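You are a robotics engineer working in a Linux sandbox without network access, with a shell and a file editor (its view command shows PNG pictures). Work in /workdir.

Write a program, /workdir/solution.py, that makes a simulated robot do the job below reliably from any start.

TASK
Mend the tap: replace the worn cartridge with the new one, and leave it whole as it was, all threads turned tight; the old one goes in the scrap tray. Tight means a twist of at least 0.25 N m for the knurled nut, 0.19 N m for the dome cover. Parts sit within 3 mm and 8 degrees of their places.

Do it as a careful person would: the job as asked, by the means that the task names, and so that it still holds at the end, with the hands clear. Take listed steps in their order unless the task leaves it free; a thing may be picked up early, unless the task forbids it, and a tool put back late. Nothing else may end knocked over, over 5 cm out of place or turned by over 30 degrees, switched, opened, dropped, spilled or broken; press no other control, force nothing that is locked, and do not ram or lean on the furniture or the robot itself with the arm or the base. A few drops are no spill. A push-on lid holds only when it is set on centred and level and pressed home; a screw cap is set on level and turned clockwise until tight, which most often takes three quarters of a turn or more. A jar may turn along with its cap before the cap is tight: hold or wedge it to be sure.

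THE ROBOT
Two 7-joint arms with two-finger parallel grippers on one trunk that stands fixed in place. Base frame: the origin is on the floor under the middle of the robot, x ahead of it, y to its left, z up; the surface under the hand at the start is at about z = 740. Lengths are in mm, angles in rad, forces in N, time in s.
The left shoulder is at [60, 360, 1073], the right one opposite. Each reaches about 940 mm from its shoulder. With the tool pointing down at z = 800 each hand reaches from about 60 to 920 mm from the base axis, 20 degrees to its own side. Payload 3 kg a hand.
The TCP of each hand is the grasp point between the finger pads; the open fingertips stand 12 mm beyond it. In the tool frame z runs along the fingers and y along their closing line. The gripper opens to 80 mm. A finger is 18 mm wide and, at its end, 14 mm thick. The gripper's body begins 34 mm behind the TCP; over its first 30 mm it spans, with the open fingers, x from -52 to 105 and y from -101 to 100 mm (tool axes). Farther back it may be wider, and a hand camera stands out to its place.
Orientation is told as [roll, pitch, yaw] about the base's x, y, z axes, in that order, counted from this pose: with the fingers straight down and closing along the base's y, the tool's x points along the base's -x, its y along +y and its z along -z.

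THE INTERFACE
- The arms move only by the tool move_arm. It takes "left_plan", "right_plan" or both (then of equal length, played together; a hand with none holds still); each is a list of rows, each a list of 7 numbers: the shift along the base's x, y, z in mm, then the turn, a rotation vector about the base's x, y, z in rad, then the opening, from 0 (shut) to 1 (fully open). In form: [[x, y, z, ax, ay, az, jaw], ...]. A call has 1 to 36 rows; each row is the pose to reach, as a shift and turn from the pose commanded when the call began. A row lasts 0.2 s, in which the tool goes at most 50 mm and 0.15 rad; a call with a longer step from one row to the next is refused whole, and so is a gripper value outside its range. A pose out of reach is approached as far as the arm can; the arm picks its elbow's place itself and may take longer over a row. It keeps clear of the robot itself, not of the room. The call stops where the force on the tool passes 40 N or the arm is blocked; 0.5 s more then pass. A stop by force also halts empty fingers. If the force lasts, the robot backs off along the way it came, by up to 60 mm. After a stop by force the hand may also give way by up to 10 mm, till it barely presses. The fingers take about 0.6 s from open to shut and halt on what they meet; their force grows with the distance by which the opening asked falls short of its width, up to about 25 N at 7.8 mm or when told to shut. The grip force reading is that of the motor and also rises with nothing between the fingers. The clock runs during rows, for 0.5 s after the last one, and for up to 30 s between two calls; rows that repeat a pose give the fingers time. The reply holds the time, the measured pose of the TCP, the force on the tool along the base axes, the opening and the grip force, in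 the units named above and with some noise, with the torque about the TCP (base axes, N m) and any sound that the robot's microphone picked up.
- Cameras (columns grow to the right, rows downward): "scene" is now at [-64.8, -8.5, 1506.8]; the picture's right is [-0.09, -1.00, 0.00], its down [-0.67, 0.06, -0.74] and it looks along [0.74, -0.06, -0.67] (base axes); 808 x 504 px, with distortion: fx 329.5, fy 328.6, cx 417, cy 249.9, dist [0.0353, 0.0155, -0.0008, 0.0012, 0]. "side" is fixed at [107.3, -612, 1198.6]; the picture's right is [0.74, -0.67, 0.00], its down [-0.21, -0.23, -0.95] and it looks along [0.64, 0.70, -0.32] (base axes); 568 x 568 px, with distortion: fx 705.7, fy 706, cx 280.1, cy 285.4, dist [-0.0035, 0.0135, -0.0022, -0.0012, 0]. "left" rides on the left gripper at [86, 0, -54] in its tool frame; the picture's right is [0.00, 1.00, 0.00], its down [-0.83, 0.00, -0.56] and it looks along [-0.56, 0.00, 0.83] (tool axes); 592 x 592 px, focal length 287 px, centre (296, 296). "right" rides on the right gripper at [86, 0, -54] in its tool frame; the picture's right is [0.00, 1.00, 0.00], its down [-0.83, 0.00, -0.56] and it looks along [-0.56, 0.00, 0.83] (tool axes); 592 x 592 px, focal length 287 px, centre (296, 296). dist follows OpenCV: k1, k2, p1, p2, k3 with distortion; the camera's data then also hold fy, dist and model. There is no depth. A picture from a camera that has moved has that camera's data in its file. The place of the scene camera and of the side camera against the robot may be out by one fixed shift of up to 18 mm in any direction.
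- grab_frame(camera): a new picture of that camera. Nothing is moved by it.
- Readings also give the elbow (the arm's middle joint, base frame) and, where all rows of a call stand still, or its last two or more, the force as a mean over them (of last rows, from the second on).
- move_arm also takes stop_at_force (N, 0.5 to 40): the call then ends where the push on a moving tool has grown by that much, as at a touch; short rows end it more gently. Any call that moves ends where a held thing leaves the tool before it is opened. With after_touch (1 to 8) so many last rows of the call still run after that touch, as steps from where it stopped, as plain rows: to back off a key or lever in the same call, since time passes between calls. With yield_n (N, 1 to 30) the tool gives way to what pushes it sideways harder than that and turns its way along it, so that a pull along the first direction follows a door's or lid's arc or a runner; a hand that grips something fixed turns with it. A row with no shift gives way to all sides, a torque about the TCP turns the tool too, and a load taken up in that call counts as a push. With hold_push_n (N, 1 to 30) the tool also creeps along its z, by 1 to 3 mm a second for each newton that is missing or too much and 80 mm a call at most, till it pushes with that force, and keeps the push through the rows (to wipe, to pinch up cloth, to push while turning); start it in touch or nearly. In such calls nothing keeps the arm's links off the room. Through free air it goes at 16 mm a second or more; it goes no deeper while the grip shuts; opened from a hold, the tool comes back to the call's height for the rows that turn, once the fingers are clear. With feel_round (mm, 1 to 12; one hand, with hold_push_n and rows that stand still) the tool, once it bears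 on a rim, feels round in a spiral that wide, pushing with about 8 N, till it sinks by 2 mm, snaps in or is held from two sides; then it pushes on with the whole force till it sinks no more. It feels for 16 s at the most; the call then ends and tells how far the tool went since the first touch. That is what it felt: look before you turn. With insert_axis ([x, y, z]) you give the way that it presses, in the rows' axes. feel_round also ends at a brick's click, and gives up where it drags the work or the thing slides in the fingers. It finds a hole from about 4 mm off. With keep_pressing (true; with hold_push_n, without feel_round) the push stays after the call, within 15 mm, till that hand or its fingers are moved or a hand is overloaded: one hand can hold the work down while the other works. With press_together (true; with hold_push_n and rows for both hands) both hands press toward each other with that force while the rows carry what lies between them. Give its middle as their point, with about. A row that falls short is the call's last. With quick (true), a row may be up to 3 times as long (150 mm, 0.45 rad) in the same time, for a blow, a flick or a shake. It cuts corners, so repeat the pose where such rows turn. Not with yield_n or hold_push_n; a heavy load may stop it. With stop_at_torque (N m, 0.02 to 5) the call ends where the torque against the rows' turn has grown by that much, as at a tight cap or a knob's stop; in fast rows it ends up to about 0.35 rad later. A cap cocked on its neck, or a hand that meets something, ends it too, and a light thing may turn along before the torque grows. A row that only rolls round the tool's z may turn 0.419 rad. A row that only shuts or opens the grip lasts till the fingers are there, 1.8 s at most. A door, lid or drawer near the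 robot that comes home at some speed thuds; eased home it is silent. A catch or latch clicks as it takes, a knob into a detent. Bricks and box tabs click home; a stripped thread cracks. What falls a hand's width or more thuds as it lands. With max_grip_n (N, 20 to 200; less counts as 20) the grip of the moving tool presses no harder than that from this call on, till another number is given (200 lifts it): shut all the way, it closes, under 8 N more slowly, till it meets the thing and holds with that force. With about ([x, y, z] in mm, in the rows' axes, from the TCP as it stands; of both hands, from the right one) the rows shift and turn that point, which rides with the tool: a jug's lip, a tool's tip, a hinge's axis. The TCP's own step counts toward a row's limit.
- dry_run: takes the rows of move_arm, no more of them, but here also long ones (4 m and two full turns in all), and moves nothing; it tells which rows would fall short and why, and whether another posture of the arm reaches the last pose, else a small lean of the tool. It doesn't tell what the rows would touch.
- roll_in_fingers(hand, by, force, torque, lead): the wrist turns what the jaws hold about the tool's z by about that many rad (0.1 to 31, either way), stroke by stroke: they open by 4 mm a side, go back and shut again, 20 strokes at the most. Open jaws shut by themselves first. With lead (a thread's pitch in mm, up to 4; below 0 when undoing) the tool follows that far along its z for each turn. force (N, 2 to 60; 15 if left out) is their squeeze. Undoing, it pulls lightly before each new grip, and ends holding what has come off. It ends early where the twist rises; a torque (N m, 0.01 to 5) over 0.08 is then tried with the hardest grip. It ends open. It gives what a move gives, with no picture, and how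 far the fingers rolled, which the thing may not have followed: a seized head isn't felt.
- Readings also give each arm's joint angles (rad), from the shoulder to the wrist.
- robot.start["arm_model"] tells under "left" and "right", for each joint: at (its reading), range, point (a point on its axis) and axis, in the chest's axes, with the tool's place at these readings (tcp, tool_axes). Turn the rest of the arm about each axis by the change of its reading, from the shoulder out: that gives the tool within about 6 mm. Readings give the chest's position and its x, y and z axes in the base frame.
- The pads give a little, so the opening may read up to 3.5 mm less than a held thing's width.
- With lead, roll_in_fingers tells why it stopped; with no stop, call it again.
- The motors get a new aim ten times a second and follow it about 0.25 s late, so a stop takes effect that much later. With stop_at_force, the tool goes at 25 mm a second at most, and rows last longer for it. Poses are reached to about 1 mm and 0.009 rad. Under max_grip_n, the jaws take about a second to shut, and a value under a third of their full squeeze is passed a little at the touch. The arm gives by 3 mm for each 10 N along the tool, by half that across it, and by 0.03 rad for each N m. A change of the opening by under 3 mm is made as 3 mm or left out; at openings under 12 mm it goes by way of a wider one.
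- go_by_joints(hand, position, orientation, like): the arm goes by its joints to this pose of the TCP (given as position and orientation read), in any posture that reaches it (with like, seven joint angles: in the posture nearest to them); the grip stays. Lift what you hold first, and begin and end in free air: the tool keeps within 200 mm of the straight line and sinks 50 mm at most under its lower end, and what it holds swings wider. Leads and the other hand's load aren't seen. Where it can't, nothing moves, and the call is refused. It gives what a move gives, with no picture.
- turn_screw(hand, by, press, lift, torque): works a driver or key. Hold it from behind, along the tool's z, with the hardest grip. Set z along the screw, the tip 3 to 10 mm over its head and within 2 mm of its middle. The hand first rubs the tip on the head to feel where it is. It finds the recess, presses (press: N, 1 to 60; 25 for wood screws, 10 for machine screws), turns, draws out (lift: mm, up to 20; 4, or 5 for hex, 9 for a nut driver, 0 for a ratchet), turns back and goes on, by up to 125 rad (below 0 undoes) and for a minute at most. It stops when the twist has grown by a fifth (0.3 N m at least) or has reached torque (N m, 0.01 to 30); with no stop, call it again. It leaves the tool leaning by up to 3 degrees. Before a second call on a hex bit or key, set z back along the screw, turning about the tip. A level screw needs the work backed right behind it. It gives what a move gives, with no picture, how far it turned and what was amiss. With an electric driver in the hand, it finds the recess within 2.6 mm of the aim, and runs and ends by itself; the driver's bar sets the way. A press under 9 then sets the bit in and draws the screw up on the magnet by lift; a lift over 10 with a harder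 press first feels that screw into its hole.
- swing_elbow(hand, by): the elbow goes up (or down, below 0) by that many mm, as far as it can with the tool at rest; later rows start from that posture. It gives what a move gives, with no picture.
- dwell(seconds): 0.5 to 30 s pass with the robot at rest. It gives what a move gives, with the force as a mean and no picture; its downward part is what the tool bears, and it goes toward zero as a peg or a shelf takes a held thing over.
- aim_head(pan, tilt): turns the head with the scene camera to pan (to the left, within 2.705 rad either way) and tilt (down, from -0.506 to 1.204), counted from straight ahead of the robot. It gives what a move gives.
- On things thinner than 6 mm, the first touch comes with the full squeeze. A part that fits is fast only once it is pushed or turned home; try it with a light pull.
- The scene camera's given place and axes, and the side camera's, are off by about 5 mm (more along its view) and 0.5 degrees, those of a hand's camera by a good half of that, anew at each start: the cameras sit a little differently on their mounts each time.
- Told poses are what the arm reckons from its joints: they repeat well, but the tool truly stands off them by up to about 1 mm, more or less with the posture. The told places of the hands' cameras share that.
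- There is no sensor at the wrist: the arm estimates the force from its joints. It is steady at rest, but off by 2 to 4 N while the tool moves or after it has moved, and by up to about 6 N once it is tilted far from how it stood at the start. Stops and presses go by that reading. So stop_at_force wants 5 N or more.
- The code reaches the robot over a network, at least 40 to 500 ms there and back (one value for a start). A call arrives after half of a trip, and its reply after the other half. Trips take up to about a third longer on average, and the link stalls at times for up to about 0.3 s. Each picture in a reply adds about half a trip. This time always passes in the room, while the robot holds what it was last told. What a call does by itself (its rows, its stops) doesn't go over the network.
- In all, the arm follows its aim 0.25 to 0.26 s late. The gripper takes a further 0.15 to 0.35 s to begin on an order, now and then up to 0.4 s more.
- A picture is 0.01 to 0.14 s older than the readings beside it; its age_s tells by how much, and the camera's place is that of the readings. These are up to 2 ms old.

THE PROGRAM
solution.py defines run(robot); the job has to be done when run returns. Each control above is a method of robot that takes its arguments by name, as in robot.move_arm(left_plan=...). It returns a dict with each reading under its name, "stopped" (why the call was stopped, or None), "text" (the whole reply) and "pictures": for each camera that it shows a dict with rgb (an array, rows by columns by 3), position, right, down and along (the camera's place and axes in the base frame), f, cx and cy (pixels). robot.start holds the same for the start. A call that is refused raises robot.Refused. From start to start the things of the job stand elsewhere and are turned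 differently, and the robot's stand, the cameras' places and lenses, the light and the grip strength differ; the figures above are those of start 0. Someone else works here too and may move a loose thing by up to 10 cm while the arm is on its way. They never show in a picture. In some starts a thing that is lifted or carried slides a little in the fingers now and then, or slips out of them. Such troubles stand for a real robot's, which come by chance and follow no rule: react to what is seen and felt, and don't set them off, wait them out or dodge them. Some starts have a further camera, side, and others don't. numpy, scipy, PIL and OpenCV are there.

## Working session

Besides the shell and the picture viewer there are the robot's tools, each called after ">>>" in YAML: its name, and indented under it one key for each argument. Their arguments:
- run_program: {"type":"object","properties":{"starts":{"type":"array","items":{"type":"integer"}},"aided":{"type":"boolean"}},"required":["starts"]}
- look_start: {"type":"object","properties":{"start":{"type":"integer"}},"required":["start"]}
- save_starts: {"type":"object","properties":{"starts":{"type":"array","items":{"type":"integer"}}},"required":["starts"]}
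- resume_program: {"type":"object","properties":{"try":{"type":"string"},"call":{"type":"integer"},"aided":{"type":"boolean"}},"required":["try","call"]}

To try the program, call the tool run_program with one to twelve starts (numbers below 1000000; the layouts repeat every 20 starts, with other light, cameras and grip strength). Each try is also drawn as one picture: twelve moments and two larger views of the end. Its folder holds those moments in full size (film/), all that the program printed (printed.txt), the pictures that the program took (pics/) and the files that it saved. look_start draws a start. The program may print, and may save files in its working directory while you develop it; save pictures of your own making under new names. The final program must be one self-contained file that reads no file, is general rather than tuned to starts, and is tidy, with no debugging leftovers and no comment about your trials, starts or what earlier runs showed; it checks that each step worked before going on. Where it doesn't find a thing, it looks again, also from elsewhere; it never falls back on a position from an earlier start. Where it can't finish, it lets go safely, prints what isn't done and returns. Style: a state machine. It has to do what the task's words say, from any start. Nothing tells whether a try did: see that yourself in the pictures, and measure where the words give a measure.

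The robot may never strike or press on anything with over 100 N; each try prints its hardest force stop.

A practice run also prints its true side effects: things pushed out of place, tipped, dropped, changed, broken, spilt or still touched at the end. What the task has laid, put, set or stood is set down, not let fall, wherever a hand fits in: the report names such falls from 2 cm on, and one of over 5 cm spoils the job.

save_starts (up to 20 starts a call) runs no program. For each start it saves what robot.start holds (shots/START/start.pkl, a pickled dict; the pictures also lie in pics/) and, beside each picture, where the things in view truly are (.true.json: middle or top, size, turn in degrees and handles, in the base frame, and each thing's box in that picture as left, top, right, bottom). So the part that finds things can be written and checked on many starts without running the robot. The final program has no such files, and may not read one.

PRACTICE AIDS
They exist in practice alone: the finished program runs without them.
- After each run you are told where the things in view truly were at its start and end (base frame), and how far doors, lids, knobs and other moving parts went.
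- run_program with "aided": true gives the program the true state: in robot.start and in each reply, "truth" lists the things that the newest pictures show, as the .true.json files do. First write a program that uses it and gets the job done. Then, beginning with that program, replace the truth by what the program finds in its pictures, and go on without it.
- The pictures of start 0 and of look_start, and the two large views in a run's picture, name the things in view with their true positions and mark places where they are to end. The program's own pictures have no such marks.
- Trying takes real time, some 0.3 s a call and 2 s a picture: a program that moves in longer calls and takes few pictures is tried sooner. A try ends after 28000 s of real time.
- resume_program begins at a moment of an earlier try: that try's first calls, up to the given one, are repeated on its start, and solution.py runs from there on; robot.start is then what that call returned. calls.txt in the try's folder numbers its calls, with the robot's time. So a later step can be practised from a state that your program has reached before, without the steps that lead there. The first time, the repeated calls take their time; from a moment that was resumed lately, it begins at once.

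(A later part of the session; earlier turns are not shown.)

```bash
cd /workdir && cat dev/hooks.py dev/lib.py dev/x5.py build.py; ls runs | tail -30; cat /tmp/ed.py
```

```text
# ===================== dev hooks (not part of the final program) =====================
import pickle, time, traceback, builtins
_LOG=open('log.txt','w'); _J=[None]; _CALLS=[0]; _T={}; _NOW=[0]; _NP=[0]
def log(*a): builtins.print('%4d %6.1f'%(_CALLS[0],_NOW[0]),*a,file=_LOG,flush=True)
def print(*a): log('PRINT',*a); builtins.print('[%d %.0fs]'%(_CALLS[0],_NOW[0]),*a)
np.set_printoptions(precision=1,suppress=True,linewidth=200)
_TN={'lever':'mixer lever','tap':'old mixer tap','tray':'scrap tray'}
def _tp(name):
    t=_T.get(_TN.get(name,name))
    if not t: return None
    c=np.array(t['centre'],float); a=np.radians(t['yaw']-90)
    c=c-heading(a)*{'lever':39.3,'new cartridge':1.5,'worn cartridge':1.5,'tap':64}.get(name,0); c[2]=t['foot_top_z'][0]; return c,a,t['tilt'],t['_t']
def _err(name,p):
    t=_tp(name)
    if p is None: return 'None (truth %s)'%(t and (t[0],t[2]),)
    s='%s yaw %.1f tilt %.1f'%(p.position,np.degrees(p.yaw),np.degrees(p.tilt))
    return s if t is None else s+' ERR %s %.1f truetilt %s%s'%(p.position-t[0],np.degrees(wrapped(p.yaw-t[1])),t[2],' stale' if t[3]<_NOW[0]-.01 else '')
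class _Spy:
    def __init__(s,r): s.r=r; s.start=r.start; s.Refused=r.Refused
    def __getattr__(s,n):
        f=getattr(s.r,n)
        def g(**k):
            _CALLS[0]+=1; r=f(**k); _NOW[0]=r.get('time_s',_NOW[0])
            if n=='grab_frame':
                for t in r.get('truth') or []:
                    o=_T.get(t['name']); j=_J[0]
                    if o and 'centre' in t and np.linalg.norm(np.subtract(o['centre'],t['centre']))>6 and not (j.part and t['name'].endswith(j.part.name)) and 'shorts' not in t['name']: log('TRUTH MOVED',t['name'],o['centre'],o.get('yaw'),'->',t['centre'],t.get('yaw'),t.get('tilt'))
                    _T[t['name']]=dict(t,_t=_NOW[0])
                j=_J[0]; cam=k['camera']; a=[a for a in j.arms if a.side==cam]
                pickle.dump({'truth':r.get('truth'),'cam':cam,'mount':a[0].mount if a else None,'tint':a[0].board_tint if a else None,'hand':(a[0].pose.position,a[0].pose.axes) if a else None,'part':j.part and j.part.name,'stack':[p.name for p in j.stack],'held':j.held and (j.held.position,j.held.axes),'tap':j.tap and (j.tap.position,j.tap.axes)},open('m%03d.pkl'%_CALLS[0],'wb'))
                log('   picture',cam)
            elif n=='dry_run':
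                if 'every row is in reach' not in r['text']: log('   dry',r['text'][:230].replace('\n',' '))
            else:
                h=k.get('hand') or ('left' if 'left_plan' in k else 'right'); rows=k.get(h+'_plan')
                extra=[l[:110] for l in r['text'].split('\n') if not l.startswith(('left_','right_','time_s','chest','head pan','stops so','left joints','right joints'))]
                log('  ',n[:4],h[0],len(rows or []),np.array(rows[-1][:3]) if rows else '','%.2f'%rows[-1][5] if rows else '',{a:b for a,b in k.items() if 'plan' not in a} or '','->',r[h+'_position'],r[h+'_orientation'],'F',r[h+'_force'],'Mz',r[h+'_moment'][2],'op',r[h+'_opening'],r[h+'_grasp_force'],extra or '',*(['J',np.array(r[h+'_joint angles'])] if JOINTS else []))
            return r
        return g
def _wrap(cls,name,after=None,before=None):
    f=getattr(cls,name)
    def g(s,*a,**k):
        if before: before(s,*a)
        r=f(s,*a,**k)
        if after: after(s,r,*a)
        return r
    setattr(cls,name,g)
def _snap(s,n):
    log('STATE',n,s.part and s.part.name,s.arm.side)
    d={k:v for k,v in vars(s).items() if k not in('robot','arms','arm','troubles')}
    def enc(v):
        if isinstance(v,Part): return ('P',v.name)
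        if isinstance(v,Pose): return ('O',v.position,v.axes)
        if isinstance(v,(list,set)): return ('L' if isinstance(v,list) else 'S',[enc(x) for x in v])
        if isinstance(v,dict): return ('D',[(enc(a),enc(b)) for a,b in v.items()])
        return ('V',v)
    pickle.dump({'state':n,'job':enc(d),'arm':s.arms.index(s.arm),'arms':[enc({k:v for k,v in vars(a).items() if k not in('robot','reply')}) for a in s.arms],'replies':[{k:v for k,v in a.reply.items() if k!='pictures'} for a in s.arms]},open('s%03d.pkl'%_CALLS[0],'wb'))
for _s in State:
    if _s is not State.END: _wrap(Job,_s.name.lower(),before=lambda s,n=_s.name:_snap(s,n))
_wrap(Job,'look_at_tap',lambda s,r,*a:log('TAP',_err('tap',s.tap),np.round(match(r,tap_shape(s.stack),s.tap),2).tolist()))
_wrap(Job,'fit_camera',lambda s,r,*a:log('CAL',s.arm.side,s.arm.mount[:3],s.arm.mount[3:]*1000,'board %.1f'%s.board,_err('tap',s.tap),[round(match(v,tap_shape(s.stack),s.tap)[0],2) for v in a[0]]))
_wrap(Job,'locate',lambda s,r,p:log('LOCATE',p.name,_err(p.name,r)))
_wrap(Job,'locate_tray',lambda s,r:log('TRAY',_err('tray',s.tray)))
_wrap(Job,'free_spot',lambda s,r,*a:log('SPOT',r))
_wrap(Job,'look_at_held',lambda s,r:log('HELD',s.part.name,r,s.held.outward(s.part.grip*UP),'tilt %.1f'%np.degrees(s.held.tilt),'|',_err(s.part.name,s.arm.pose.times(s.held))))
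_wrap(Job,'best_stance',lambda s,r,*a:log('STANCE',r and (r.point,round(r.yaw,2),round(r.lean,2),round(r.cant,2))))
_fa=find_askew
def find_askew(views,part,*a):
    q,p=_fa(views,part,*a); log('ASKEW %.2f'%q,part.name,p.position,'axis',np.round(p.axes[:,2],2).tolist(),'tilt %.0f'%np.degrees(p.tilt),'mid',p.along(part.height/2).position,'| truth',{k:v for k,v in _T.get(_TN.get(part.name,part.name),{}).items() if k in('centre','tilt','foot_top_z')}); return q,p
_wrap(Job,'released_twist',lambda s,r:log('TWIST %.2f'%r))
_wrap(Job,'sink',lambda s,r,h:log('SINK',r,'foot',s.foot-at_height(s.tap.position,h)))
def run(robot):
    t0=time.process_time(); spy=_Spy(robot); first=State.FIND_TAP
    if RESUME:
        spy.start=dict(robot.start,**{k:v for k,v in RESUME['replies'][RESUME['arm']].items() if k not in robot.start}); spy.start.setdefault('arm_model',RESUME['model'])
    job=_J[0]=Job(spy)
    if RESUME:
        def dec(v):
            t=v[0]
            if t=='P': return {p.name:p for p in (LEVER,DOME,NUT,WORN,NEW)}[v[1]]
            if t=='O': return Pose(v[1],v[2])
            if t in 'LS': return (list if t=='L' else set)(dec(x) for x in v[1])
            if t=='D': return {dec(a):dec(b) for a,b in v[1]}
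            return v[1]
        job.measured=True; vars(job).update(dec(RESUME['job'])); job.arm=job.arms[RESUME['arm']]; first=State[RESUME['state']]; _CALLS[0]=RESUME['call']
        for a,d,r in zip(job.arms,RESUME['arms'],RESUME['replies']): vars(a).update(dec(d)); a.reply=r; vars(a).pop('spin',0)
    try:
        if EXPERIMENT: first=EXPERIMENT(job,first)
        if first: job.run(first)
    except Exception: print(traceback.format_exc()[-900:])
    log('END cpu %.0f'%(time.process_time()-t0))
RESUME=None; EXPERIMENT=None; JOINTS=False
import glob,pickle,time,json,sys
for _f in sorted(glob.glob('/workdir/src/p[0-9]*.py')): exec(compile(open(_f).read(),_f,'exec'),globals())
np.set_printoptions(precision=2,suppress=True,linewidth=170)
PARTS={'lever':LEVER,'dome':DOME,'nut':NUT,'worn':WORN,'new':NEW}
TN={'lever':'mixer lever','dome':'dome cover','nut':'knurled nut','worn':'worn cartridge','new':'new cartridge','tray':'scrap tray','tap':'old mixer tap'}
def tpose(truth,k):
    t={t['name']:t for t in truth}[TN[k]]; c=np.array(t['centre'],float); a=np.radians(t['yaw']-90)
    c=c-heading(a)*{'lever':39.3,'new':1.5,'worn':1.5,'tap':64}.get(k,0); c[2]=t['foot_top_z'][0]; return Pose(c,turned(a))
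def load(f,mount=np.zeros(6),tint=np.zeros(2)):
    d=pickle.load(open(f[:-4]+'.pkl','rb')); v=View(dict(d['pic'],rgb=cv2.imread(f[:-4]+'.png')[:,:,::-1].copy()),True,mount,tint); v.d=d; v.name=f; v.truth=d['truth']
    v.hand=Pose(np.array(d['pos']),Rotation.from_euler('xyz',d['ori']).as_matrix()); return v
def draw(v,shape,pose,h=150,sc=1.5,txt=''):
    im=cv2.resize(v.rgb,None,fx=sc,fy=sc,interpolation=cv2.INTER_CUBIC)
    E=shape.seen_from(pose.inward(v.camera.position)).edges; U=v.project(pose.outward(E[:,:3]))
    for u in U:
        if np.abs(u).max()<2000: cv2.circle(im,tuple(((u+.5)*sc-.5).round().astype(int)),1,(0,255,0),-1)
    c=np.clip((np.median(U,0)*sc).astype(int),0,int(500*sc)); im=cv2.copyMakeBorder(im,h,h,h,h,0)[c[1]:c[1]+2*h,c[0]:c[0]+2*h].copy()
    cv2.putText(im,txt,(3,12),0,0.4,(255,255,0),1); return im
def sheet(ims,cols,f='/workdir/v/m1.png'):
    ims=list(ims)
    while len(ims)%cols: ims.append(ims[0]*0)
    cv2.imwrite(f,np.vstack([np.hstack(ims[i:i+cols]) for i in range(0,len(ims),cols)])[:,:,::-1])
def diff(p,t): return np.r_[p.position-t.position,np.degrees(wrapped(p.yaw-t.yaw))]
import os
BYNAME={p.name:p for p in (LEVER,DOME,NUT,WORN,NEW)}
def shot(run,call):
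    """view of the picture taken at this call of a dev run"""
    run=run if '/' in run else '/workdir/runs/'+run
    m=pickle.load(open('%s/m%03d.pkl'%(run,call),'rb'))
    calls=sorted(int(os.path.basename(f)[1:-4]) for f in glob.glob(run+'/m[0-9]*.pkl'))
    files=sorted(f for f in glob.glob(run+'/pics/*.png') if not os.path.basename(f).startswith('000_'))
    files.sort(key=lambda f:int(os.path.basename(f).split('_')[0])); f=[files[calls.index(call)+len(files)-len(calls)]]
    pic=json.load(open(f[0][:-4]+'.json')); pic['rgb']=cv2.imread(f[0])[:,:,::-1].copy()
    v=View(pic,m['cam']!='scene',m['mount'] if m['mount'] is not None else np.zeros(6),m['tint'] if m['tint'] is not None else np.zeros(2))
    v.m=m; v.truth=m['truth']; v.file=f[0]; v.stack=[BYNAME[n] for n in m['stack']]; v.tap=m['tap'] and Pose(*m['tap']); v.hand=m['hand'] and Pose(*m['hand']); v.held=m['held'] and Pose(*m['held']); v.part=BYNAME.get(m['part'])
    return v
def calls_of(run): return sorted(int(os.path.basename(f)[1:-4]) for f in glob.glob('/workdir/runs/'+run+'/m[0-9]*.pkl'))
# fault injection: drops at random moments of carries
def _exp(job,first):
    rng=np.random.default_rng(int(abs(sum(job.robot.start['left_position']))*1000+abs(sum(job.robot.start['right_position']))*7)+SEED)
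    left=Counter({p:1 for p in (LEVER,DOME,NUT,WORN,NEW) if rng.random()<RATE}); busy=[False]
    mv=Arm.move
    def move(arm,to=None,yaw=None,**o):
        if not busy[0] and job.held and arm is job.arm and to is not None and left[job.part]>0 and job.part not in job.stack and 'turn' not in o and np.linalg.norm(to-arm.aim.position)>20 and rng.random()<0.3:
            left[job.part]-=1; busy[0]=True
            try:
                sh=rng.uniform(.3,1); p=arm.aim.position+sh*(to-arm.aim.position)
                mv(arm,p,**{k:v for k,v in o.items() if k in('step','stop_at_force')})
                tilt=np.zeros(2)
                if p[2]>job.board+195 and rng.random()<.6:
                    tilt=rng.normal(0,.35,2).clip(-.45,.45); mv(arm,lean=tilt[0],cant=tilt[1])
                mv(arm,opening=arm.opening+10,rest=2); job.robot.dwell(seconds=1) if 0 else None
                mv(arm,lean=0.,cant=0.) if tilt.any() else None
                print('INJECT',job.part.name,'at',job.tap.inward(p),'tilt',np.round(tilt,2).tolist())
            finally: busy[0]=False
            raise Slip('injected')
        return mv(arm,to,yaw,**o)
    Arm.move=move
    return first
EXPERIMENT=_exp; SEED=1; RATE=0.6
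import sys,glob,pickle,base64
# build.py [dev] [resume runs/X call] [exp file]
a=sys.argv[1:]
s='\n'.join(open(f).read().rstrip('\n')+'\n' for f in sorted(glob.glob('/workdir/src/p[0-9]*.py')))
if a:
    s+=open('/workdir/dev/hooks.py').read()
    if 'resume' in a:
        i=a.index('resume'); d=pickle.load(open('%s/s%03d.pkl'%(a[i+1],int(a[i+2])),'rb')); d['call']=int(a[i+2]); d['model']=pickle.load(open('/workdir/shots/0/start.pkl','rb'))['arm_model']
        s+='import base64\nRESUME=pickle.loads(base64.b64decode(%r))\n'%base64.b64encode(pickle.dumps(d))
    if 'exp' in a: s+=open(a[a.index('exp')+1]).read()
compile(s,'solution.py','exec'); open('/workdir/solution.py','w').write(s); print(len(s.split('\n')),'lines')
018_start10
019_start0
019_start1
019_start10
019_start11
019_start12
019_start13
019_start15
019_start19
019_start5
019_start6
019_start7
019_start9
020_start5
021_start5
022_start5
023_start6
024_start6
025_start0
025_start1
025_start11
025_start12
025_start13
025_start14
025_start16
025_start17
025_start18
025_start3
025_start6
025_start8
def sub(f,a,b,n=1):
    f='/workdir/src/'+{'H':'p0_head.py','K':'p1_kit.py','S':'p2_sight.py','A':'p3_arm.py','J':'p4_job.py'}.get(f,'../'+f)
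    s=open(f).read(); assert s.count(a)>=1,(f,a); assert n==0 or s.count(a)==n,(f,a,s.count(a)); open(f,'w').write(s.replace(a,b))
def between(f,start,end,new):
    f='/workdir/src/'+{'H':'p0_head.py','K':'p1_kit.py','S':'p2_sight.py','A':'p3_arm.py','J':'p4_job.py'}.get(f,'../'+f)
    s=open(f).read(); assert s.count(start)==1,(start,s.count(start)); i=s.index(start); j=s.index(end,i+1); open(f,'w').write(s[:i]+new+s[j:])
```

```bash
cd /workdir && cp -r src /tmp/src_025 && python build.py
```

```text
1833 lines
```

>>> run_program:
  starts: [22,24]

```text
start 22: the program ran to its end; ended at 658 s after 457 calls; force stops 1, the hardest at 40 N; side effects: none; picture: runs/026_start22/film.png
truly, at the start (base frame, mm): new cartridge middle [510.0, -59.0, 788.0], turned 30.0 degrees; dome cover middle [640.0, 145.0, 869.0], turned -90.0 degrees; mixer lever middle [601.0, 145.0, 902.0], turned -90.0 degrees; scrap top [620.0, -185.0, 756.0], turned -90.0 degrees; scrap tray middle [620.0, -185.0, 766.0], turned -90.0 degrees; grey work shorts middle [849.0, -129.0, 773.0], its own corners (two of the hem, then the upper outer ends) [[803.0, -119.0, 741.0], [812.0, -248.0, 741.0], [916.0, -248.0, 746.0], [942.0, -99.0, 742.0]], the middle of its top edge [869.0, -205.0, 741.0], 18% lying open; old mixer tap middle [576.0, 145.0, 810.0], turned -90.0 degrees; folded work shorts middle [602.0, -486.0, 764.0], turned -89.0 degrees
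truly, at the end (base frame, mm): new cartridge middle [638.0, 147.0, 866.0], turned -90.0 degrees; dome cover middle [639.0, 147.0, 869.0], turned -54.0 degrees; mixer lever middle [600.0, 147.0, 902.0], turned -90.0 degrees; worn cartridge middle [605.0, -170.0, 792.0], turned -69.0 degrees; scrap top [620.0, -185.0, 756.0], turned -90.0 degrees; folded work shorts middle [602.0, -486.0, 764.0], turned -89.0 degrees; folded work shorts middle [584.0, -501.0, 748.0], turned -91.0 degrees
The knurled nut is tight at 0.66 N m.
The dome cover is tight at 0.50 N m.
The tap is mended.

start 24: the program ran to its end; ended at 700 s after 467 calls; force stops 0; side effects: none; picture: runs/026_start24/film.png
truly, at the start (base frame, mm): new cartridge middle [604.0, -46.0, 788.0], turned 177.0 degrees; dome cover middle [590.0, 95.0, 869.0], turned -90.0 degrees; mixer lever middle [551.0, 95.0, 902.0], turned -90.0 degrees; scrap top [570.0, -235.0, 756.0], turned -90.0 degrees; tap leaflet middle [800.0, 214.0, 873.0], turned -90.0 degrees; old mixer tap middle [526.0, 95.0, 810.0], turned -90.0 degrees; tap kit board middle [520.0, 95.0, 746.0], turned -90.0 degrees; scrap tray middle [570.0, -235.0, 766.0], turned -90.0 degrees; grey work shorts middle [799.0, -179.0, 773.0], its own corners (two of the hem, then the upper outer ends) [[753.0, -169.0, 741.0], [762.0, -298.0, 741.0], [866.0, -298.0, 746.0], [892.0, -149.0, 742.0]], the middle of its top edge [819.0, -255.0, 741.0], 18% lying open
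truly, at the end (base frame, mm): new cartridge middle [589.0, 97.0, 866.0], turned -90.0 degrees; dome cover middle [590.0, 97.0, 869.0], turned -49.0 degrees; mixer lever middle [551.0, 97.0, 902.0], turned -91.0 degrees; worn cartridge middle [569.0, -235.0, 792.0], turned -130.0 degrees; scrap top [570.0, -235.0, 756.0], turned -90.0 degrees; folded work shorts middle [552.0, -536.0, 764.0], turned -89.0 degrees; folded work shorts middle [534.0, -551.0, 748.0], turned -91.0 degrees
The knurled nut is tight at 0.39 N m.
The dome cover is tight at 0.32 N m.
The tap is mended.
```

```bash
cd /workdir; for r in runs/025_* runs/019_* runs/02[0-4]_*; do grep -H "ASKEW" $r/log.txt 2>/dev/null | sed -e 's#runs/##; s#/log.txt:##; s/cartridge//; s/truth //; s/centre//; s/foot_top_z//' | awk '{$3="";print}' | cut -c1-200 | sed -e "s/[{}':,]//g; s/axis \[[^]]*\]//; s/  */ /g"; done | cut -c1-170 | head -120
```

```text
025_start0 147 ASKEW 0.74 dome cover [690. 94.3 859.2] tilt 0 mid [690. 94.3 871.7] | [690.0 95.0 872.0] tilt 0 [859.0 884.0]
025_start0 243 ASKEW 0.64 knurled nut [689.9 94.2 862.2] tilt 1 mid [690. 94.2 869.2] | [690.0 95.0 869.0] tilt 0 [862.0 877.0]
025_start0 344 ASKEW 0.24 new [690.1 106.6 931.6] tilt 149 mid [708.9 105.7 900.9] | [691.0 43.0 822.0] tilt 0 [786.0 858.0]
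025_start0 354 ASKEW 0.76 new [690.3 41.4 785.9] tilt 0 mid [690.4 41.1 821.9] | [691.0 43.0 822.0] tilt 0 [786.0 858.0]
025_start1 95 ASKEW 0.78 lever [528.5 225.1 751.3] tilt 1 mid [528.7 224.7 768.3] | [531.0 186.0 769.0] tilt 0 [752.0 786.0]
025_start1 228 ASKEW 0.95 knurled nut [574.4 303.7 752.5] tilt 0 mid [574.3 303.6 759.5] | [574.0 304.0 759.0] tilt 0 [752.0 766.0]
025_start1 336 ASKEW 0.93 knurled nut [574. 303.8 751.4] tilt 1 mid [573.9 303.8 758.4] | [574.0 304.0 759.0] tilt 0 [752.0 766.0]
025_start1 440 ASKEW 0.90 dome cover [634.5 225.1 752.1] tilt 0 mid [634.5 225. 764.6] | [634.0 225.0 764.0] tilt 0 [752.0 777.0]
025_start11 82 ASKEW 0.33 lever [589.2 194.6 888.7] tilt 45 mid [577.1 194.5 900.7] | [499.0 256.0 803.0] tilt 0 [786.0 820.0]
025_start11 91 ASKEW 0.79 lever [539.1 254.7 785.5] tilt 2 mid [538.5 254.9 802.5] | [499.0 256.0 803.0] tilt 0 [786.0 820.0]
025_start11 103 ASKEW 0.31 lever [598.7 200.8 899.2] tilt 98 mid [582.4 196.9 896.8] | [499.0 256.0 803.0] tilt 0 [786.0 820.0]
025_start11 115 ASKEW 0.30 lever [563.7 197.5 918.8] tilt 105 mid [580.1 197.3 914.4] | [499.0 256.0 803.0] tilt 0 [786.0 820.0]
025_start11 127 ASKEW 0.35 lever [570.2 193.8 905.4] tilt 139 mid [581.3 192.2 892.6] | [499.0 256.0 803.0] tilt 0 [786.0 820.0]
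025_start11 139 ASKEW 0.33 lever [588.6 196.5 890.5] tilt 46 mid [576.4 194.9 902.3] | [499.0 256.0 803.0] tilt 0 [786.0 820.0]
025_start11 151 ASKEW 0.35 lever [588.3 196.1 887.8] tilt 42 mid [576.9 195.1 900.4] | [499.0 256.0 803.0] tilt 0 [786.0 820.0]
025_start12 89 ASKEW 0.72 lever [481. 375.5 751.4] tilt 1 mid [481. 375.2 768.4] | [483.0 336.0 769.0] tilt 0 [752.0 786.0]
025_start12 222 ASKEW 0.94 knurled nut [518.1 450.2 751.9] tilt 2 mid [517.9 450.4 758.9] | [517.0 450.0 759.0] tilt 0 [752.0 766.0]
025_start12 262 ASKEW 0.55 worn [482.9 34.1 784.7] tilt 173 mid [484.2 38.3 749. ] | [616.0 -41.0 782.0] tilt 77 [749.0 815.0]
025_start12 274 ASKEW 0.37 worn [535.4 215. 777.7] tilt 139 mid [539.5 191.5 750.7] | [616.0 -41.0 782.0] tilt 77 [749.0 815.0]
025_start12 284 ASKEW 0.67 worn [482.4 34.4 788.8] tilt 166 mid [484.8 26.2 753.8] | [616.0 -41.0 782.0] tilt 77 [749.0 815.0]
025_start12 296 ASKEW 0.59 worn [482.7 34.1 787.2] tilt 174 mid [484.7 37. 751.4] | [616.0 -41.0 782.0] tilt 77 [749.0 815.0]
025_start12 309 ASKEW 0.51 worn [482.9 34.4 785.7] tilt 167 mid [486.6 41.9 750.7] | [616.0 -41.0 782.0] tilt 77 [749.0 815.0]
025_start12 321 ASKEW 0.66 worn [595.8 -12.4 772.3] tilt 79 mid [615.8 -41.6 779.1] | [616.0 -41.0 782.0] tilt 77 [749.0 815.0]
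025_start12 372 ASKEW 0.94 knurled nut [519.1 450.7 751.9] tilt 2 mid [518.9 450.9 758.9] | [518.0 451.0 759.0] tilt 0 [752.0 766.0]
025_start13 78 ASKEW 0.71 lever [642.1 46. 891.2] tilt 10 mid [639.2 46. 908. ] | [600.0 45.0 902.0] tilt 9 [875.0 928.0]
025_start13 159 ASKEW 0.73 dome cover [641.8 45.7 859.3] tilt 1 mid [641.6 45.7 871.8] | [641.0 45.0 872.0] tilt 0 [859.0 884.0]
025_start13 344 ASKEW 0.92 knurled nut [522.3 305.5 751.2] tilt 1 mid [522.3 305.6 758.2] | [521.0 305.0 759.0] tilt 0 [752.0 766.0]
025_start14 80 ASKEW 0.70 lever [690.8 246.1 886.7] tilt 1 mid [690.4 246.1 903.7] | [651.0 243.0 903.0] tilt 0 [886.0 920.0]
025_start14 229 ASKEW 0.61 knurled nut [690.3 247.1 862.4] tilt 1 mid [690.3 247. 869.4] | [690.0 246.0 869.0] tilt 0 [862.0 877.0]
025_start14 277 ASKEW 0.49 worn [698.1 241.7 829.2] tilt 10 mid [692.7 245.3 864.6] | [689.0 246.0 866.0] tilt 0 [830.0 902.0]
025_start14 292 ASKEW 0.57 worn [629.3 423.2 792.5] tilt 164 mid [632.2 414. 757.8] | [689.0 246.0 866.0] tilt 0 [830.0 902.0]
025_start14 301 ASKEW 0.55 worn [625.5 425.5 773. ] tilt 152 mid [635.3 411.5 741.3] | [689.0 246.0 866.0] tilt 0 [830.0 902.0]
025_start14 310 ASKEW 0.52 worn [530.2 424.3 781.1] tilt 170 mid [536.2 423.5 745.6] | [689.0 246.0 866.0] tilt 0 [830.0 902.0]
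025_start14 320 ASKEW 0.43 worn [626.1 420.7 784.7] tilt 164 mid [616.3 420.8 750. ] | [689.0 246.0 866.0] tilt 0 [830.0 902.0]
025_start14 326 ASKEW 0.54 worn [518.8 421.1 804.7] tilt 156 mid [532.8 426. 771.9] | [689.0 246.0 866.0] tilt 0 [830.0 902.0]
025_start14 335 ASKEW 0.43 worn [527.3 427.6 784.8] tilt 173 mid [527.1 423.3 749.1] | [689.0 246.0 866.0] tilt 0 [830.0 902.0]
025_start14 341 ASKEW 0.32 worn [589.4 434.6 737.5] tilt 52 mid [590.2 406.2 759.7] | [689.0 246.0 866.0] tilt 0 [830.0 902.0]
025_start14 350 ASKEW 0.49 worn [519.4 422. 801.1] tilt 161 mid [529.7 427.1 767. ] | [689.0 246.0 866.0] tilt 0 [830.0 902.0]
025_start14 356 ASKEW 0.26 worn [437. 373.8 769.8] tilt 161 mid [447.3 379.3 735.7] | [689.0 246.0 866.0] tilt 0 [830.0 902.0]
025_start14 365 ASKEW 0.54 worn [625.8 425.3 772.8] tilt 153 mid [635.7 412.2 740.8] | [689.0 246.0 866.0] tilt 0 [830.0 902.0]
025_start14 374 ASKEW 0.51 worn [530.2 424.3 780.4] tilt 170 mid [536.2 424.2 744.9] | [689.0 246.0 866.0] tilt 0 [830.0 902.0]
025_start16 83 ASKEW 0.73 lever [341.6 237.9 777.9] tilt 173 mid [343. 236.2 761.1] | [352.0 199.0 765.0] tilt 176 [744.0 786.0]
025_start16 280 ASKEW 0.94 knurled nut [542. 290.5 751.5] tilt 3 mid [542.1 290.8 758.5] | [542.0 291.0 759.0] tilt 0 [752.0 766.0]
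025_start16 314 ASKEW 0.64 worn [ 440.8 -185.9 755.7] tilt 0 mid [ 440.7 -186. 791.7] | [439.0 -184.0 792.0] tilt 0 [756.0 828.0]
025_start17 85 ASKEW 0.75 lever [529.1 428.2 751.7] tilt 1 mid [529.2 427.8 768.7] | [533.0 388.0 769.0] tilt 0 [752.0 786.0]
025_start17 150 ASKEW 0.87 dome cover [631.1 433.7 752.7] tilt 1 mid [631.2 433.5 765.2] | [632.0 433.0 764.0] tilt 0 [752.0 777.0]
025_start17 244 ASKEW 0.51 worn [674.4 244. 892.3] tilt 149 mid [692.9 243.8 861.3] | [507.0 56.0 771.0] tilt 90 [745.0 796.0]
025_start17 250 ASKEW 0.45 worn [696.3 253.9 881.2] tilt 149 mid [692.2 236. 850.2] | [507.0 56.0 771.0] tilt 90 [745.0 796.0]
025_start17 262 ASKEW 0.40 worn [648.5 111.5 792.5] tilt 147 mid [632.2 122.4 762.3] | [507.0 56.0 771.0] tilt 90 [745.0 796.0]
025_start17 275 ASKEW 0.50 worn [631.4 431.7 791.2] tilt 162 mid [640.4 425.1 756.9] | [507.0 56.0 771.0] tilt 90 [745.0 796.0]
025_start17 285 ASKEW 0.49 worn [526.6 427.7 786.3] tilt 161 mid [535.3 435.1 752.1] | [507.0 56.0 771.0] tilt 90 [745.0 796.0]
025_start17 291 ASKEW 0.58 worn [626.6 433.7 774.8] tilt 151 mid [638.1 420.9 743.2] | [507.0 56.0 771.0] tilt 90 [745.0 796.0]
025_start17 300 ASKEW 0.53 worn [520.6 423.6 805.3] tilt 166 mid [527.5 429.2 770.4] | [507.0 56.0 771.0] tilt 90 [745.0 796.0]
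025_start17 310 ASKEW 0.43 worn [526.6 426.5 786.1] tilt 159 mid [536. 435.4 752.5] | [507.0 56.0 771.0] tilt 90 [745.0 796.0]
025_start17 322 ASKEW 0.48 worn [625.1 430.7 780.9] tilt 179 mid [625. 431.6 744.9] | [507.0 56.0 771.0] tilt 90 [745.0 796.0]
025_start17 328 ASKEW 0.37 worn [646.7 379.8 795.7] tilt 161 mid [654.9 371. 761.7] | [507.0 56.0 771.0] tilt 90 [745.0 796.0]
025_start17 337 ASKEW 0.58 worn [629.3 438.1 775.9] tilt 159 mid [633.8 426. 742.3] | [507.0 56.0 771.0] tilt 90 [745.0 796.0]
025_start17 347 ASKEW 0.50 worn [526.2 429.4 782.6] tilt 169 mid [532.9 428.4 747.2] | [507.0 56.0 771.0] tilt 90 [745.0 796.0]
025_start18 143 ASKEW 0.75 dome cover [690.1 196.3 859.6] tilt 1 mid [690. 196.3 872.1] | [690.0 195.0 872.0] tilt 0 [859.0 884.0]
025_start18 269 ASKEW 0.48 worn [686.7 191.7 831.1] tilt 8 mid [688.9 195.9 866.7] | [688.0 196.0 866.0] tilt 0 [830.0 902.0]
025_start18 284 ASKEW 0.56 worn [627.6 381.1 780.2] tilt 163 mid [637.8 378.4 745.7] | [688.0 196.0 866.0] tilt 0 [830.0 902.0]
025_start18 294 ASKEW 0.50 worn [526.1 377.4 783.5] tilt 172 mid [531. 379.4 747.8] | [688.0 196.0 866.0] tilt 0 [830.0 902.0]
025_start18 303 ASKEW 0.52 worn [524.3 377.3 785.3] tilt 164 mid [532.9 382.7 750.8] | [688.0 196.0 866.0] tilt 0 [830.0 902.0]
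025_start18 313 ASKEW 0.45 worn [525.5 378.5 782.3] tilt 168 mid [532.8 376.9 747.1] | [688.0 196.0 866.0] tilt 0 [830.0 902.0]
025_start18 319 ASKEW 0.30 worn [589.4 383.1 737.7] tilt 48 mid [590. 356.3 761.8] | [688.0 196.0 866.0] tilt 0 [830.0 902.0]
025_start18 330 ASKEW 0.44 worn [522.7 376.7 787.4] tilt 175 mid [521.5 379.4 751.5] | [688.0 196.0 866.0] tilt 0 [830.0 902.0]
025_start18 336 ASKEW 0.30 worn [597.3 331.7 739. ] tilt 56 mid [591.6 361.1 759. ] | [688.0 196.0 866.0] tilt 0 [830.0 902.0]
025_start18 345 ASKEW 0.44 worn [627.9 375.1 802.9] tilt 165 mid [627.5 366. 768. ] | [688.0 196.0 866.0] tilt 0 [830.0 902.0]
025_start18 355 ASKEW 0.42 worn [523.5 377.3 787.3] tilt 169 mid [524.6 384. 752. ] | [688.0 196.0 866.0] tilt 0 [830.0 902.0]
025_start18 361 ASKEW 0.43 worn [633. 363.3 748.3] tilt 19 mid [625. 372. 782.3] | [688.0 196.0 866.0] tilt 0 [830.0 902.0]
025_start18 370 ASKEW 0.28 worn [597.4 356.4 748. ] tilt 62 mid [589.7 387.3 764.8] | [688.0 196.0 866.0] tilt 0 [830.0 902.0]
025_start18 376 ASKEW 0.43 worn [522.7 377. 786.6] tilt 169 mid [521.5 383.6 751.2] | [688.0 196.0 866.0] tilt 0 [830.0 902.0]
025_start18 385 ASKEW 0.48 worn [629.4 380.1 726.1] tilt 7 mid [627.8 376.1 761.8] | [688.0 196.0 866.0] tilt 0 [830.0 902.0]
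025_start18 391 ASKEW 0.37 worn [651.3 322.8 784.7] tilt 159 mid [659.2 312.7 751.1] | [688.0 196.0 866.0] tilt 0 [830.0 902.0]
025_start18 400 ASKEW 0.45 worn [632.1 375.5 739.3] tilt 7 mid [629.9 379.1 775. ] | [688.0 196.0 866.0] tilt 0 [830.0 902.0]
025_start18 406 ASKEW 0.35 worn [561.8 465. 783.1] tilt 165 mid [558.4 473.8 748.4] | [688.0 196.0 866.0] tilt 0 [830.0 902.0]
025_start18 415 ASKEW 0.50 worn [628. 379.3 725.8] tilt 5 mid [627.6 375.8 761.7] | [688.0 196.0 866.0] tilt 0 [830.0 902.0]
025_start18 421 ASKEW 0.39 worn [654.5 325.5 782.5] tilt 157 mid [665.9 317.2 749.4] | [688.0 196.0 866.0] tilt 0 [830.0 902.0]
025_start18 430 ASKEW 0.35 worn [656.9 83. 772.2] tilt 105 mid [659.4 48.4 762.7] | [688.0 196.0 866.0] tilt 0 [830.0 902.0]
025_start18 442 ASKEW 0.23 worn [477.4 231.8 791.6] tilt 133 mid [502.9 224.5 767.2] | [688.0 196.0 866.0] tilt 0 [830.0 902.0]
025_start18 451 ASKEW 0.75 worn [686.9 -10.1 789.4] tilt 164 mid [696. -5.5 754.9] | [688.0 196.0 866.0] tilt 0 [830.0 902.0]
025_start18 473 ASKEW 0.69 worn [687.1 -10.1 792.6] tilt 164 mid [696.9 -11.9 758.1] | [688.0 196.0 866.0] tilt 0 [830.0 902.0]
025_start18 485 ASKEW 0.29 worn [684.5 -51.9 785.3] tilt 172 mid [688.1 -48.9 749.6] | [688.0 196.0 866.0] tilt 0 [830.0 902.0]
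025_start18 494 ASKEW 0.74 worn [687.7 -9.6 789.5] tilt 179 mid [687.6 -10.2 753.5] | [688.0 196.0 866.0] tilt 0 [830.0 902.0]
025_start18 506 ASKEW 0.48 worn [688.4 -10.6 784. ] tilt 158 mid [696.6 -21.1 750.5] | [688.0 196.0 866.0] tilt 0 [830.0 902.0]
025_start18 515 ASKEW 0.49 worn [688.7 -10.5 784. ] tilt 160 mid [697. -19.9 750.3] | [688.0 196.0 866.0] tilt 0 [830.0 902.0]
025_start18 524 ASKEW 0.42 worn [766.9 245.8 770.8] tilt 121 mid [770.1 215.2 752.1] | [688.0 196.0 866.0] tilt 0 [830.0 902.0]
025_start3 149 ASKEW 0.88 dome cover [575.4 277.1 753.3] tilt 2 mid [575.7 276.7 765.8] | [575.0 277.0 764.0] tilt 0 [752.0 777.0]
025_start3 223 ASKEW 0.94 knurled nut [521.5 355.5 753.4] tilt 1 mid [521.5 355.5 760.4] | [521.0 356.0 759.0] tilt 0 [752.0 766.0]
025_start3 255 ASKEW 0.67 worn [ 528. -199.9 755.5] tilt 0 mid [ 528.1 -199.8 791.5] | [526.0 -199.0 792.0] tilt 0 [756.0 828.0]
025_start3 280 ASKEW 0.57 new [632.5 92.6 882. ] tilt 161 mid [644.5 93.3 848.1] | [666.0 -139.0 768.0] tilt 90 [743.0 794.0]
025_start3 290 ASKEW 0.37 new [659.7 90.5 871.9] tilt 120 mid [628.5 90.4 853.9] | [666.0 -139.0 768.0] tilt 90 [743.0 794.0]
025_start3 304 ASKEW 0.73 new [ 699.8 -132.7 762. ] tilt 86 mid [ 664.9 -141. 764.4] | [666.0 -139.0 768.0] tilt 90 [743.0 794.0]
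025_start3 329 ASKEW 0.75 new [ 701.2 -132.5 768.4] tilt 91 mid [ 666.2 -140.9 768. ] | [666.0 -139.0 768.0] tilt 90 [743.0 794.0]
025_start3 366 ASKEW 0.79 new [ 624.5 -109.3 751.6] tilt 0 mid [ 624.3 -109.3 787.6] | [625.0 -107.0 788.0] tilt 0 [752.0 824.0]
025_start3 570 ASKEW 0.76 lever [446.4 209.4 750.7] tilt 1 mid [446.4 209.2 767.7] | [437.0 171.0 769.0] tilt 0 [752.0 786.0]
025_start6 362 ASKEW 0.56 dome cover [593.3 243.6 855.8] tilt 3 mid [593.6 244.2 868.3] | [689.0 263.0 762.0] tilt 152 [732.0 791.0]
025_start8 146 ASKEW 0.33 dome cover [447. 414.6 762.1] tilt 83 mid [459.4 414.1 763.6] | [476.0 247.0 779.0] tilt 90 [747.0 811.0]
025_start8 152 ASKEW 0.38 dome cover [470.7 388.5 760.2] tilt 92 mid [483. 390.6 759.6] | [476.0 247.0 779.0] tilt 90 [747.0 811.0]
025_start8 162 ASKEW 0.44 dome cover [487.9 246.8 774.9] tilt 88 mid [478.6 255.1 775.4] | [476.0 247.0 779.0] tilt 90 [747.0 811.0]
025_start8 168 ASKEW 0.38 dome cover [443.8 409. 763.4] tilt 95 mid [456.2 410. 762.4] | [476.0 247.0 779.0] tilt 90 [747.0 811.0]
025_start8 181 ASKEW 0.43 dome cover [650.6 186.7 789.9] tilt 98 mid [638.2 186.7 788.2] | [476.0 247.0 779.0] tilt 90 [747.0 811.0]
025_start8 190 ASKEW 0.57 dome cover [469.3 255.6 774.4] tilt 88 mid [478.1 246.7 774.9] | [476.0 247.0 779.0] tilt 90 [747.0 811.0]
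025_start8 202 ASKEW 0.38 dome cover [442.2 442. 761. ] tilt 98 mid [430. 443.9 759.2] | [476.0 247.0 779.0] tilt 90 [747.0 811.0]
025_start8 208 ASKEW 0.60 dome cover [469.2 255.1 777.6] tilt 86 mid [478. 246.3 778.5] | [476.0 247.0 779.0] tilt 90 [747.0 811.0]
025_start8 244 ASKEW 0.86 dome cover [522.8 348.9 752.3] tilt 1 mid [522.9 348.6 764.8] | [523.0 348.0 764.0] tilt 0 [752.0 777.0]
025_start8 310 ASKEW 0.66 knurled nut [592.7 145.3 862. ] tilt 0 mid [592.7 145.3 869. ] | [592.0 145.0 869.0] tilt 0 [862.0 877.0]
025_start8 373 ASKEW 0.42 worn [557.2 19.9 779.4] tilt 154 mid [560.4 4.5 747. ] | [681.0 -112.0 770.0] tilt 68 [733.0 806.0]
025_start8 382 ASKEW 0.43 worn [573.3 -42.1 776.3] tilt 144 mid [578.4 -21.7 747.1] | [681.0 -112.0 770.0] tilt 68 [733.0 806.0]
025_start8 391 ASKEW 0.26 worn [486.6 147.4 775.4] tilt 86 mid [489.2 183.1 778.2] | [681.0 -112.0 770.0] tilt 68 [733.0 806.0]
025_start8 400 ASKEW 0.39 worn [425.9 321.2 784.6] tilt 147 mid [434.9 338.8 754.6] | [681.0 -112.0 770.0] tilt 68 [733.0 806.0]
025_start8 406 ASKEW 0.50 worn [522. 347.2 798.5] tilt 160 mid [528.3 336.8 764.6] | [681.0 -112.0 770.0] tilt 68 [733.0 806.0]
025_start8 424 ASKEW 0.75 worn [571.8 -46.2 790.6] tilt 163 mid [577.4 -37.3 756.1] | [681.0 -112.0 770.0] tilt 68 [733.0 806.0]
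025_start8 446 ASKEW 0.55 worn [570.4 -46.8 794.2] tilt 156 mid [579.7 -58.2 761.4] | [681.0 -112.0 770.0] tilt 68 [733.0 806.0]
025_start8 459 ASKEW 0.52 worn [572. -48.2 786.2] tilt 161 mid [579.6 -57.2 752.1] | [681.0 -112.0 770.0] tilt 68 [733.0 806.0]
025_start8 471 ASKEW 0.54 worn [572.1 -48.5 786.3] tilt 160 mid [579.2 -58.3 752.4] | [681.0 -112.0 770.0] tilt 68 [733.0 806.0]
025_start8 485 ASKEW 0.54 worn [571.8 -48.1 785.8] tilt 161 mid [579.2 -57.5 751.8] | [681.0 -112.0 770.0] tilt 68 [733.0 806.0]
025_start8 498 ASKEW 0.50 worn [571.9 -48.1 785.9] tilt 162 mid [578.8 -56.9 751.7] | [681.0 -112.0 770.0] tilt 68 [733.0 806.0]
025_start8 511 ASKEW 0.55 worn [571.9 -48.4 785.9] tilt 161 mid [579.2 -57.6 751.9] | [681.0 -112.0 770.0] tilt 68 [733.0 806.0]
019_start12 136 ASKEW 0.81 dome cover [640.8 194.9 860.2] tilt 0 mid [640.7 194.9 872.7] | [640.0 195.0 872.0] tilt 0 [859.0 884.0]
```

```bash
cd /workdir && grep -n "picture\|ASKEW\|STATE\|PRINT" runs/025_start17/log.txt | awk '$2>235 && $2<280' | cut -c1-110; grep -n "picture\|ASKEW\|STATE\|PRINT" runs/025_start8/log.txt | awk '$2>355 && $2<425' | cut -c1-110;  grep -n "picture\|ASKEW\|STATE\|PRINT" runs/025_start12/log.txt | awk '$2>245 && $2<325' | cut -c1-110
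```

```text
263: 238  429.9 PRINT INJECT worn cartridge at [  0.    0.  215.7] tilt [-0.21, 0.06]
264: 238  429.9 PRINT PUT_DOWN: injected
265: 238  429.9 STATE RECOVER worn cartridge left
266: 238  429.9 STATE CHOOSE worn cartridge left
267: 238  429.9 STATE CHECK_PLACE worn cartridge left
269: 241  433.9    picture left
271: 244  438.8    picture left
272: 244  438.8 ASKEW 0.51 worn cartridge [674.4 244.  892.3] axis [0.51, -0.01, -0.86] tilt 149 mid [692.9 24
274: 244  438.8 STATE PICK_UP worn cartridge left
276: 244  438.8 PRINT PICK_UP: there is no room for the hand at the worn cartridge
277: 244  438.8 STATE RECOVER worn cartridge left
278: 244  438.8 STATE CHOOSE worn cartridge left
279: 244  438.8 STATE CHECK_PLACE worn cartridge left
281: 247  470.7    picture left
283: 250  475.6    picture left
284: 250  475.6 ASKEW 0.45 worn cartridge [696.3 253.9 881.2] axis [-0.11, -0.5, -0.86] tilt 149 mid [692.2 23
286: 253  507.0    picture left
288: 256  524.3    picture left
290: 259  538.3    picture left
292: 262  541.6    picture left
293: 262  541.6 ASKEW 0.40 worn cartridge [648.5 111.5 792.5] axis [-0.45, 0.3, -0.84] tilt 147 mid [632.2 122
295: 265  564.7    picture left
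301: 272  585.1    picture left
303: 275  589.2    picture left
304: 275  589.2 ASKEW 0.50 worn cartridge [631.4 431.7 791.2] axis [0.25, -0.18, -0.95] tilt 162 mid [640.4 42
306: 275  589.2 STATE PICK_UP worn cartridge left
308: 275  589.2 PRINT PICK_UP: there is no room for the hand at the worn cartridge
309: 275  589.2 STATE RECOVER worn cartridge left
311: 276  619.0 STATE CHOOSE worn cartridge left
312: 276  619.0 STATE CHECK_PLACE worn cartridge left
314: 279  620.2    picture left
387: 356  872.1    picture left
390: 359  874.3    picture left
392: 362  888.3    picture left
395: 366  903.5    picture left
397: 369  917.0    picture left
400: 373  921.4    picture left
401: 373  921.4 ASKEW 0.42 worn cartridge [557.2  19.9 779.4] axis [0.09, -0.43, -0.9] tilt 154 mid [560.4   4
403: 376  948.6    picture left
405: 379  960.3    picture left
407: 382  962.4    picture left
408: 382  962.4 ASKEW 0.43 worn cartridge [573.3 -42.1 776.3] axis [0.14, 0.57, -0.81] tilt 144 mid [578.4 -21
410: 385  987.4    picture left
412: 388 1005.3    picture left
414: 391 1010.1    picture left
415: 391 1010.1 ASKEW 0.26 worn cartridge [486.6 147.4 775.4] axis [0.07, 0.99, 0.08] tilt 86 mid [489.2 183.1
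417: 394 1038.1    picture left
419: 397 1056.7    picture left
421: 400 1061.4    picture left
422: 400 1061.4 ASKEW 0.39 worn cartridge [425.9 321.2 784.6] axis [0.25, 0.49, -0.84] tilt 147 mid [434.9 338
424: 403 1091.7    picture left
426: 406 1096.4    picture left
427: 406 1096.4 ASKEW 0.50 worn cartridge [522.  347.2 798.5] axis [0.17, -0.29, -0.94] tilt 160 mid [528.3 33
429: 409 1123.7    picture left
430: 409 1123.7 PRINT CHECK_PLACE: no place to look from is in reach
431: 409 1123.7 STATE RECOVER worn cartridge left
432: 409 1123.7 STATE CHOOSE worn cartridge left
433: 409 1123.7 STATE CHECK_PLACE worn cartridge left
436: 413 1144.0    picture left
440: 417 1147.0    picture left
442: 420 1159.3    picture left
445: 424 1162.3    picture left
446: 424 1162.3 ASKEW 0.75 worn cartridge [571.8 -46.2 790.6] axis [0.15, 0.25, -0.96] tilt 163 mid [577.4 -37
448: 424 1162.3 STATE PICK_UP worn cartridge left
272: 246  418.4 PRINT INJECT worn cartridge at [ 65.1 189.2 184.4] tilt [0.0, 0.0]
273: 246  418.4 PRINT PUT_DOWN: injected
274: 246  418.4 STATE RECOVER worn cartridge left
276: 247  419.2 STATE CHOOSE worn cartridge left
277: 247  419.2 STATE CHECK_PLACE worn cartridge left
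279: 250  420.2    picture left
282: 253  421.8    picture left
284: 256  437.5    picture left
286: 259  451.3    picture left
288: 262  456.0    picture left
289: 262  456.0 ASKEW 0.55 worn cartridge [482.9  34.1 784.7] axis [0.04, 0.12, -0.99] tilt 173 mid [484.2  38
291: 262  456.0 STATE PICK_UP worn cartridge left
293: 262  456.0 PRINT PICK_UP: there is no room for the hand at the worn cartridge
294: 262  456.0 STATE RECOVER worn cartridge left
295: 262  456.0 STATE CHOOSE worn cartridge left
296: 262  456.0 STATE CHECK_PLACE worn cartridge left
298: 265  476.3    picture left
301: 268  478.7    picture left
303: 271  495.2    picture left
305: 274  499.9    picture left
306: 274  499.9 ASKEW 0.37 worn cartridge [535.4 215.  777.7] axis [0.11, -0.65, -0.75] tilt 139 mid [539.5 19
312: 281  534.3    picture left
314: 284  538.0    picture left
315: 284  538.0 ASKEW 0.67 worn cartridge [482.4  34.4 788.8] axis [0.07, -0.23, -0.97] tilt 166 mid [484.8  2
317: 284  538.0 STATE PICK_UP worn cartridge left
319: 284  538.0 PRINT PICK_UP: there is no room for the hand at the worn cartridge
320: 284  538.0 STATE RECOVER worn cartridge left
321: 284  538.0 STATE CHOOSE worn cartridge left
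322: 284  538.0 STATE CHECK_PLACE worn cartridge left
324: 287  553.7    picture left
327: 290  556.0    picture left
329: 293  572.5    picture left
331: 296  577.2    picture left
332: 296  577.2 ASKEW 0.59 worn cartridge [482.7  34.1 787.2] axis [0.06, 0.08, -1.0] tilt 174 mid [484.7  37.
334: 296  577.2 STATE PICK_UP worn cartridge left
336: 296  577.2 PRINT PICK_UP: there is no room for the hand at the worn cartridge
337: 296  577.2 STATE RECOVER worn cartridge left
339: 297  594.6 STATE CHOOSE worn cartridge left
340: 297  594.6 STATE CHECK_PLACE worn cartridge left
342: 300  596.1    picture left
345: 303  598.5    picture left
347: 306  617.0    picture left
349: 309  621.6    picture left
350: 309  621.6 ASKEW 0.51 worn cartridge [482.9  34.4 785.7] axis [0.1, 0.21, -0.97] tilt 167 mid [486.6  41.
352: 309  621.6 STATE PICK_UP worn cartridge left
354: 309  621.6 PRINT PICK_UP: there is no room for the hand at the worn cartridge
355: 309  621.6 STATE RECOVER worn cartridge left
356: 309  621.6 STATE CHOOSE worn cartridge left
357: 309  621.6 STATE CHECK_PLACE worn cartridge left
359: 312  636.7    picture left
362: 315  639.0    picture left
364: 318  656.8    picture left
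366: 321  661.4    picture left
367: 321  661.4 ASKEW 0.66 worn cartridge [595.8 -12.4 772.3] axis [0.56, -0.81, 0.19] tilt 79 mid [615.8 -41.
369: 321  661.4 STATE CHOOSE worn cartridge left
370: 321  661.4 STATE PICK_UP new cartridge left
372: 324  675.5    picture left
```

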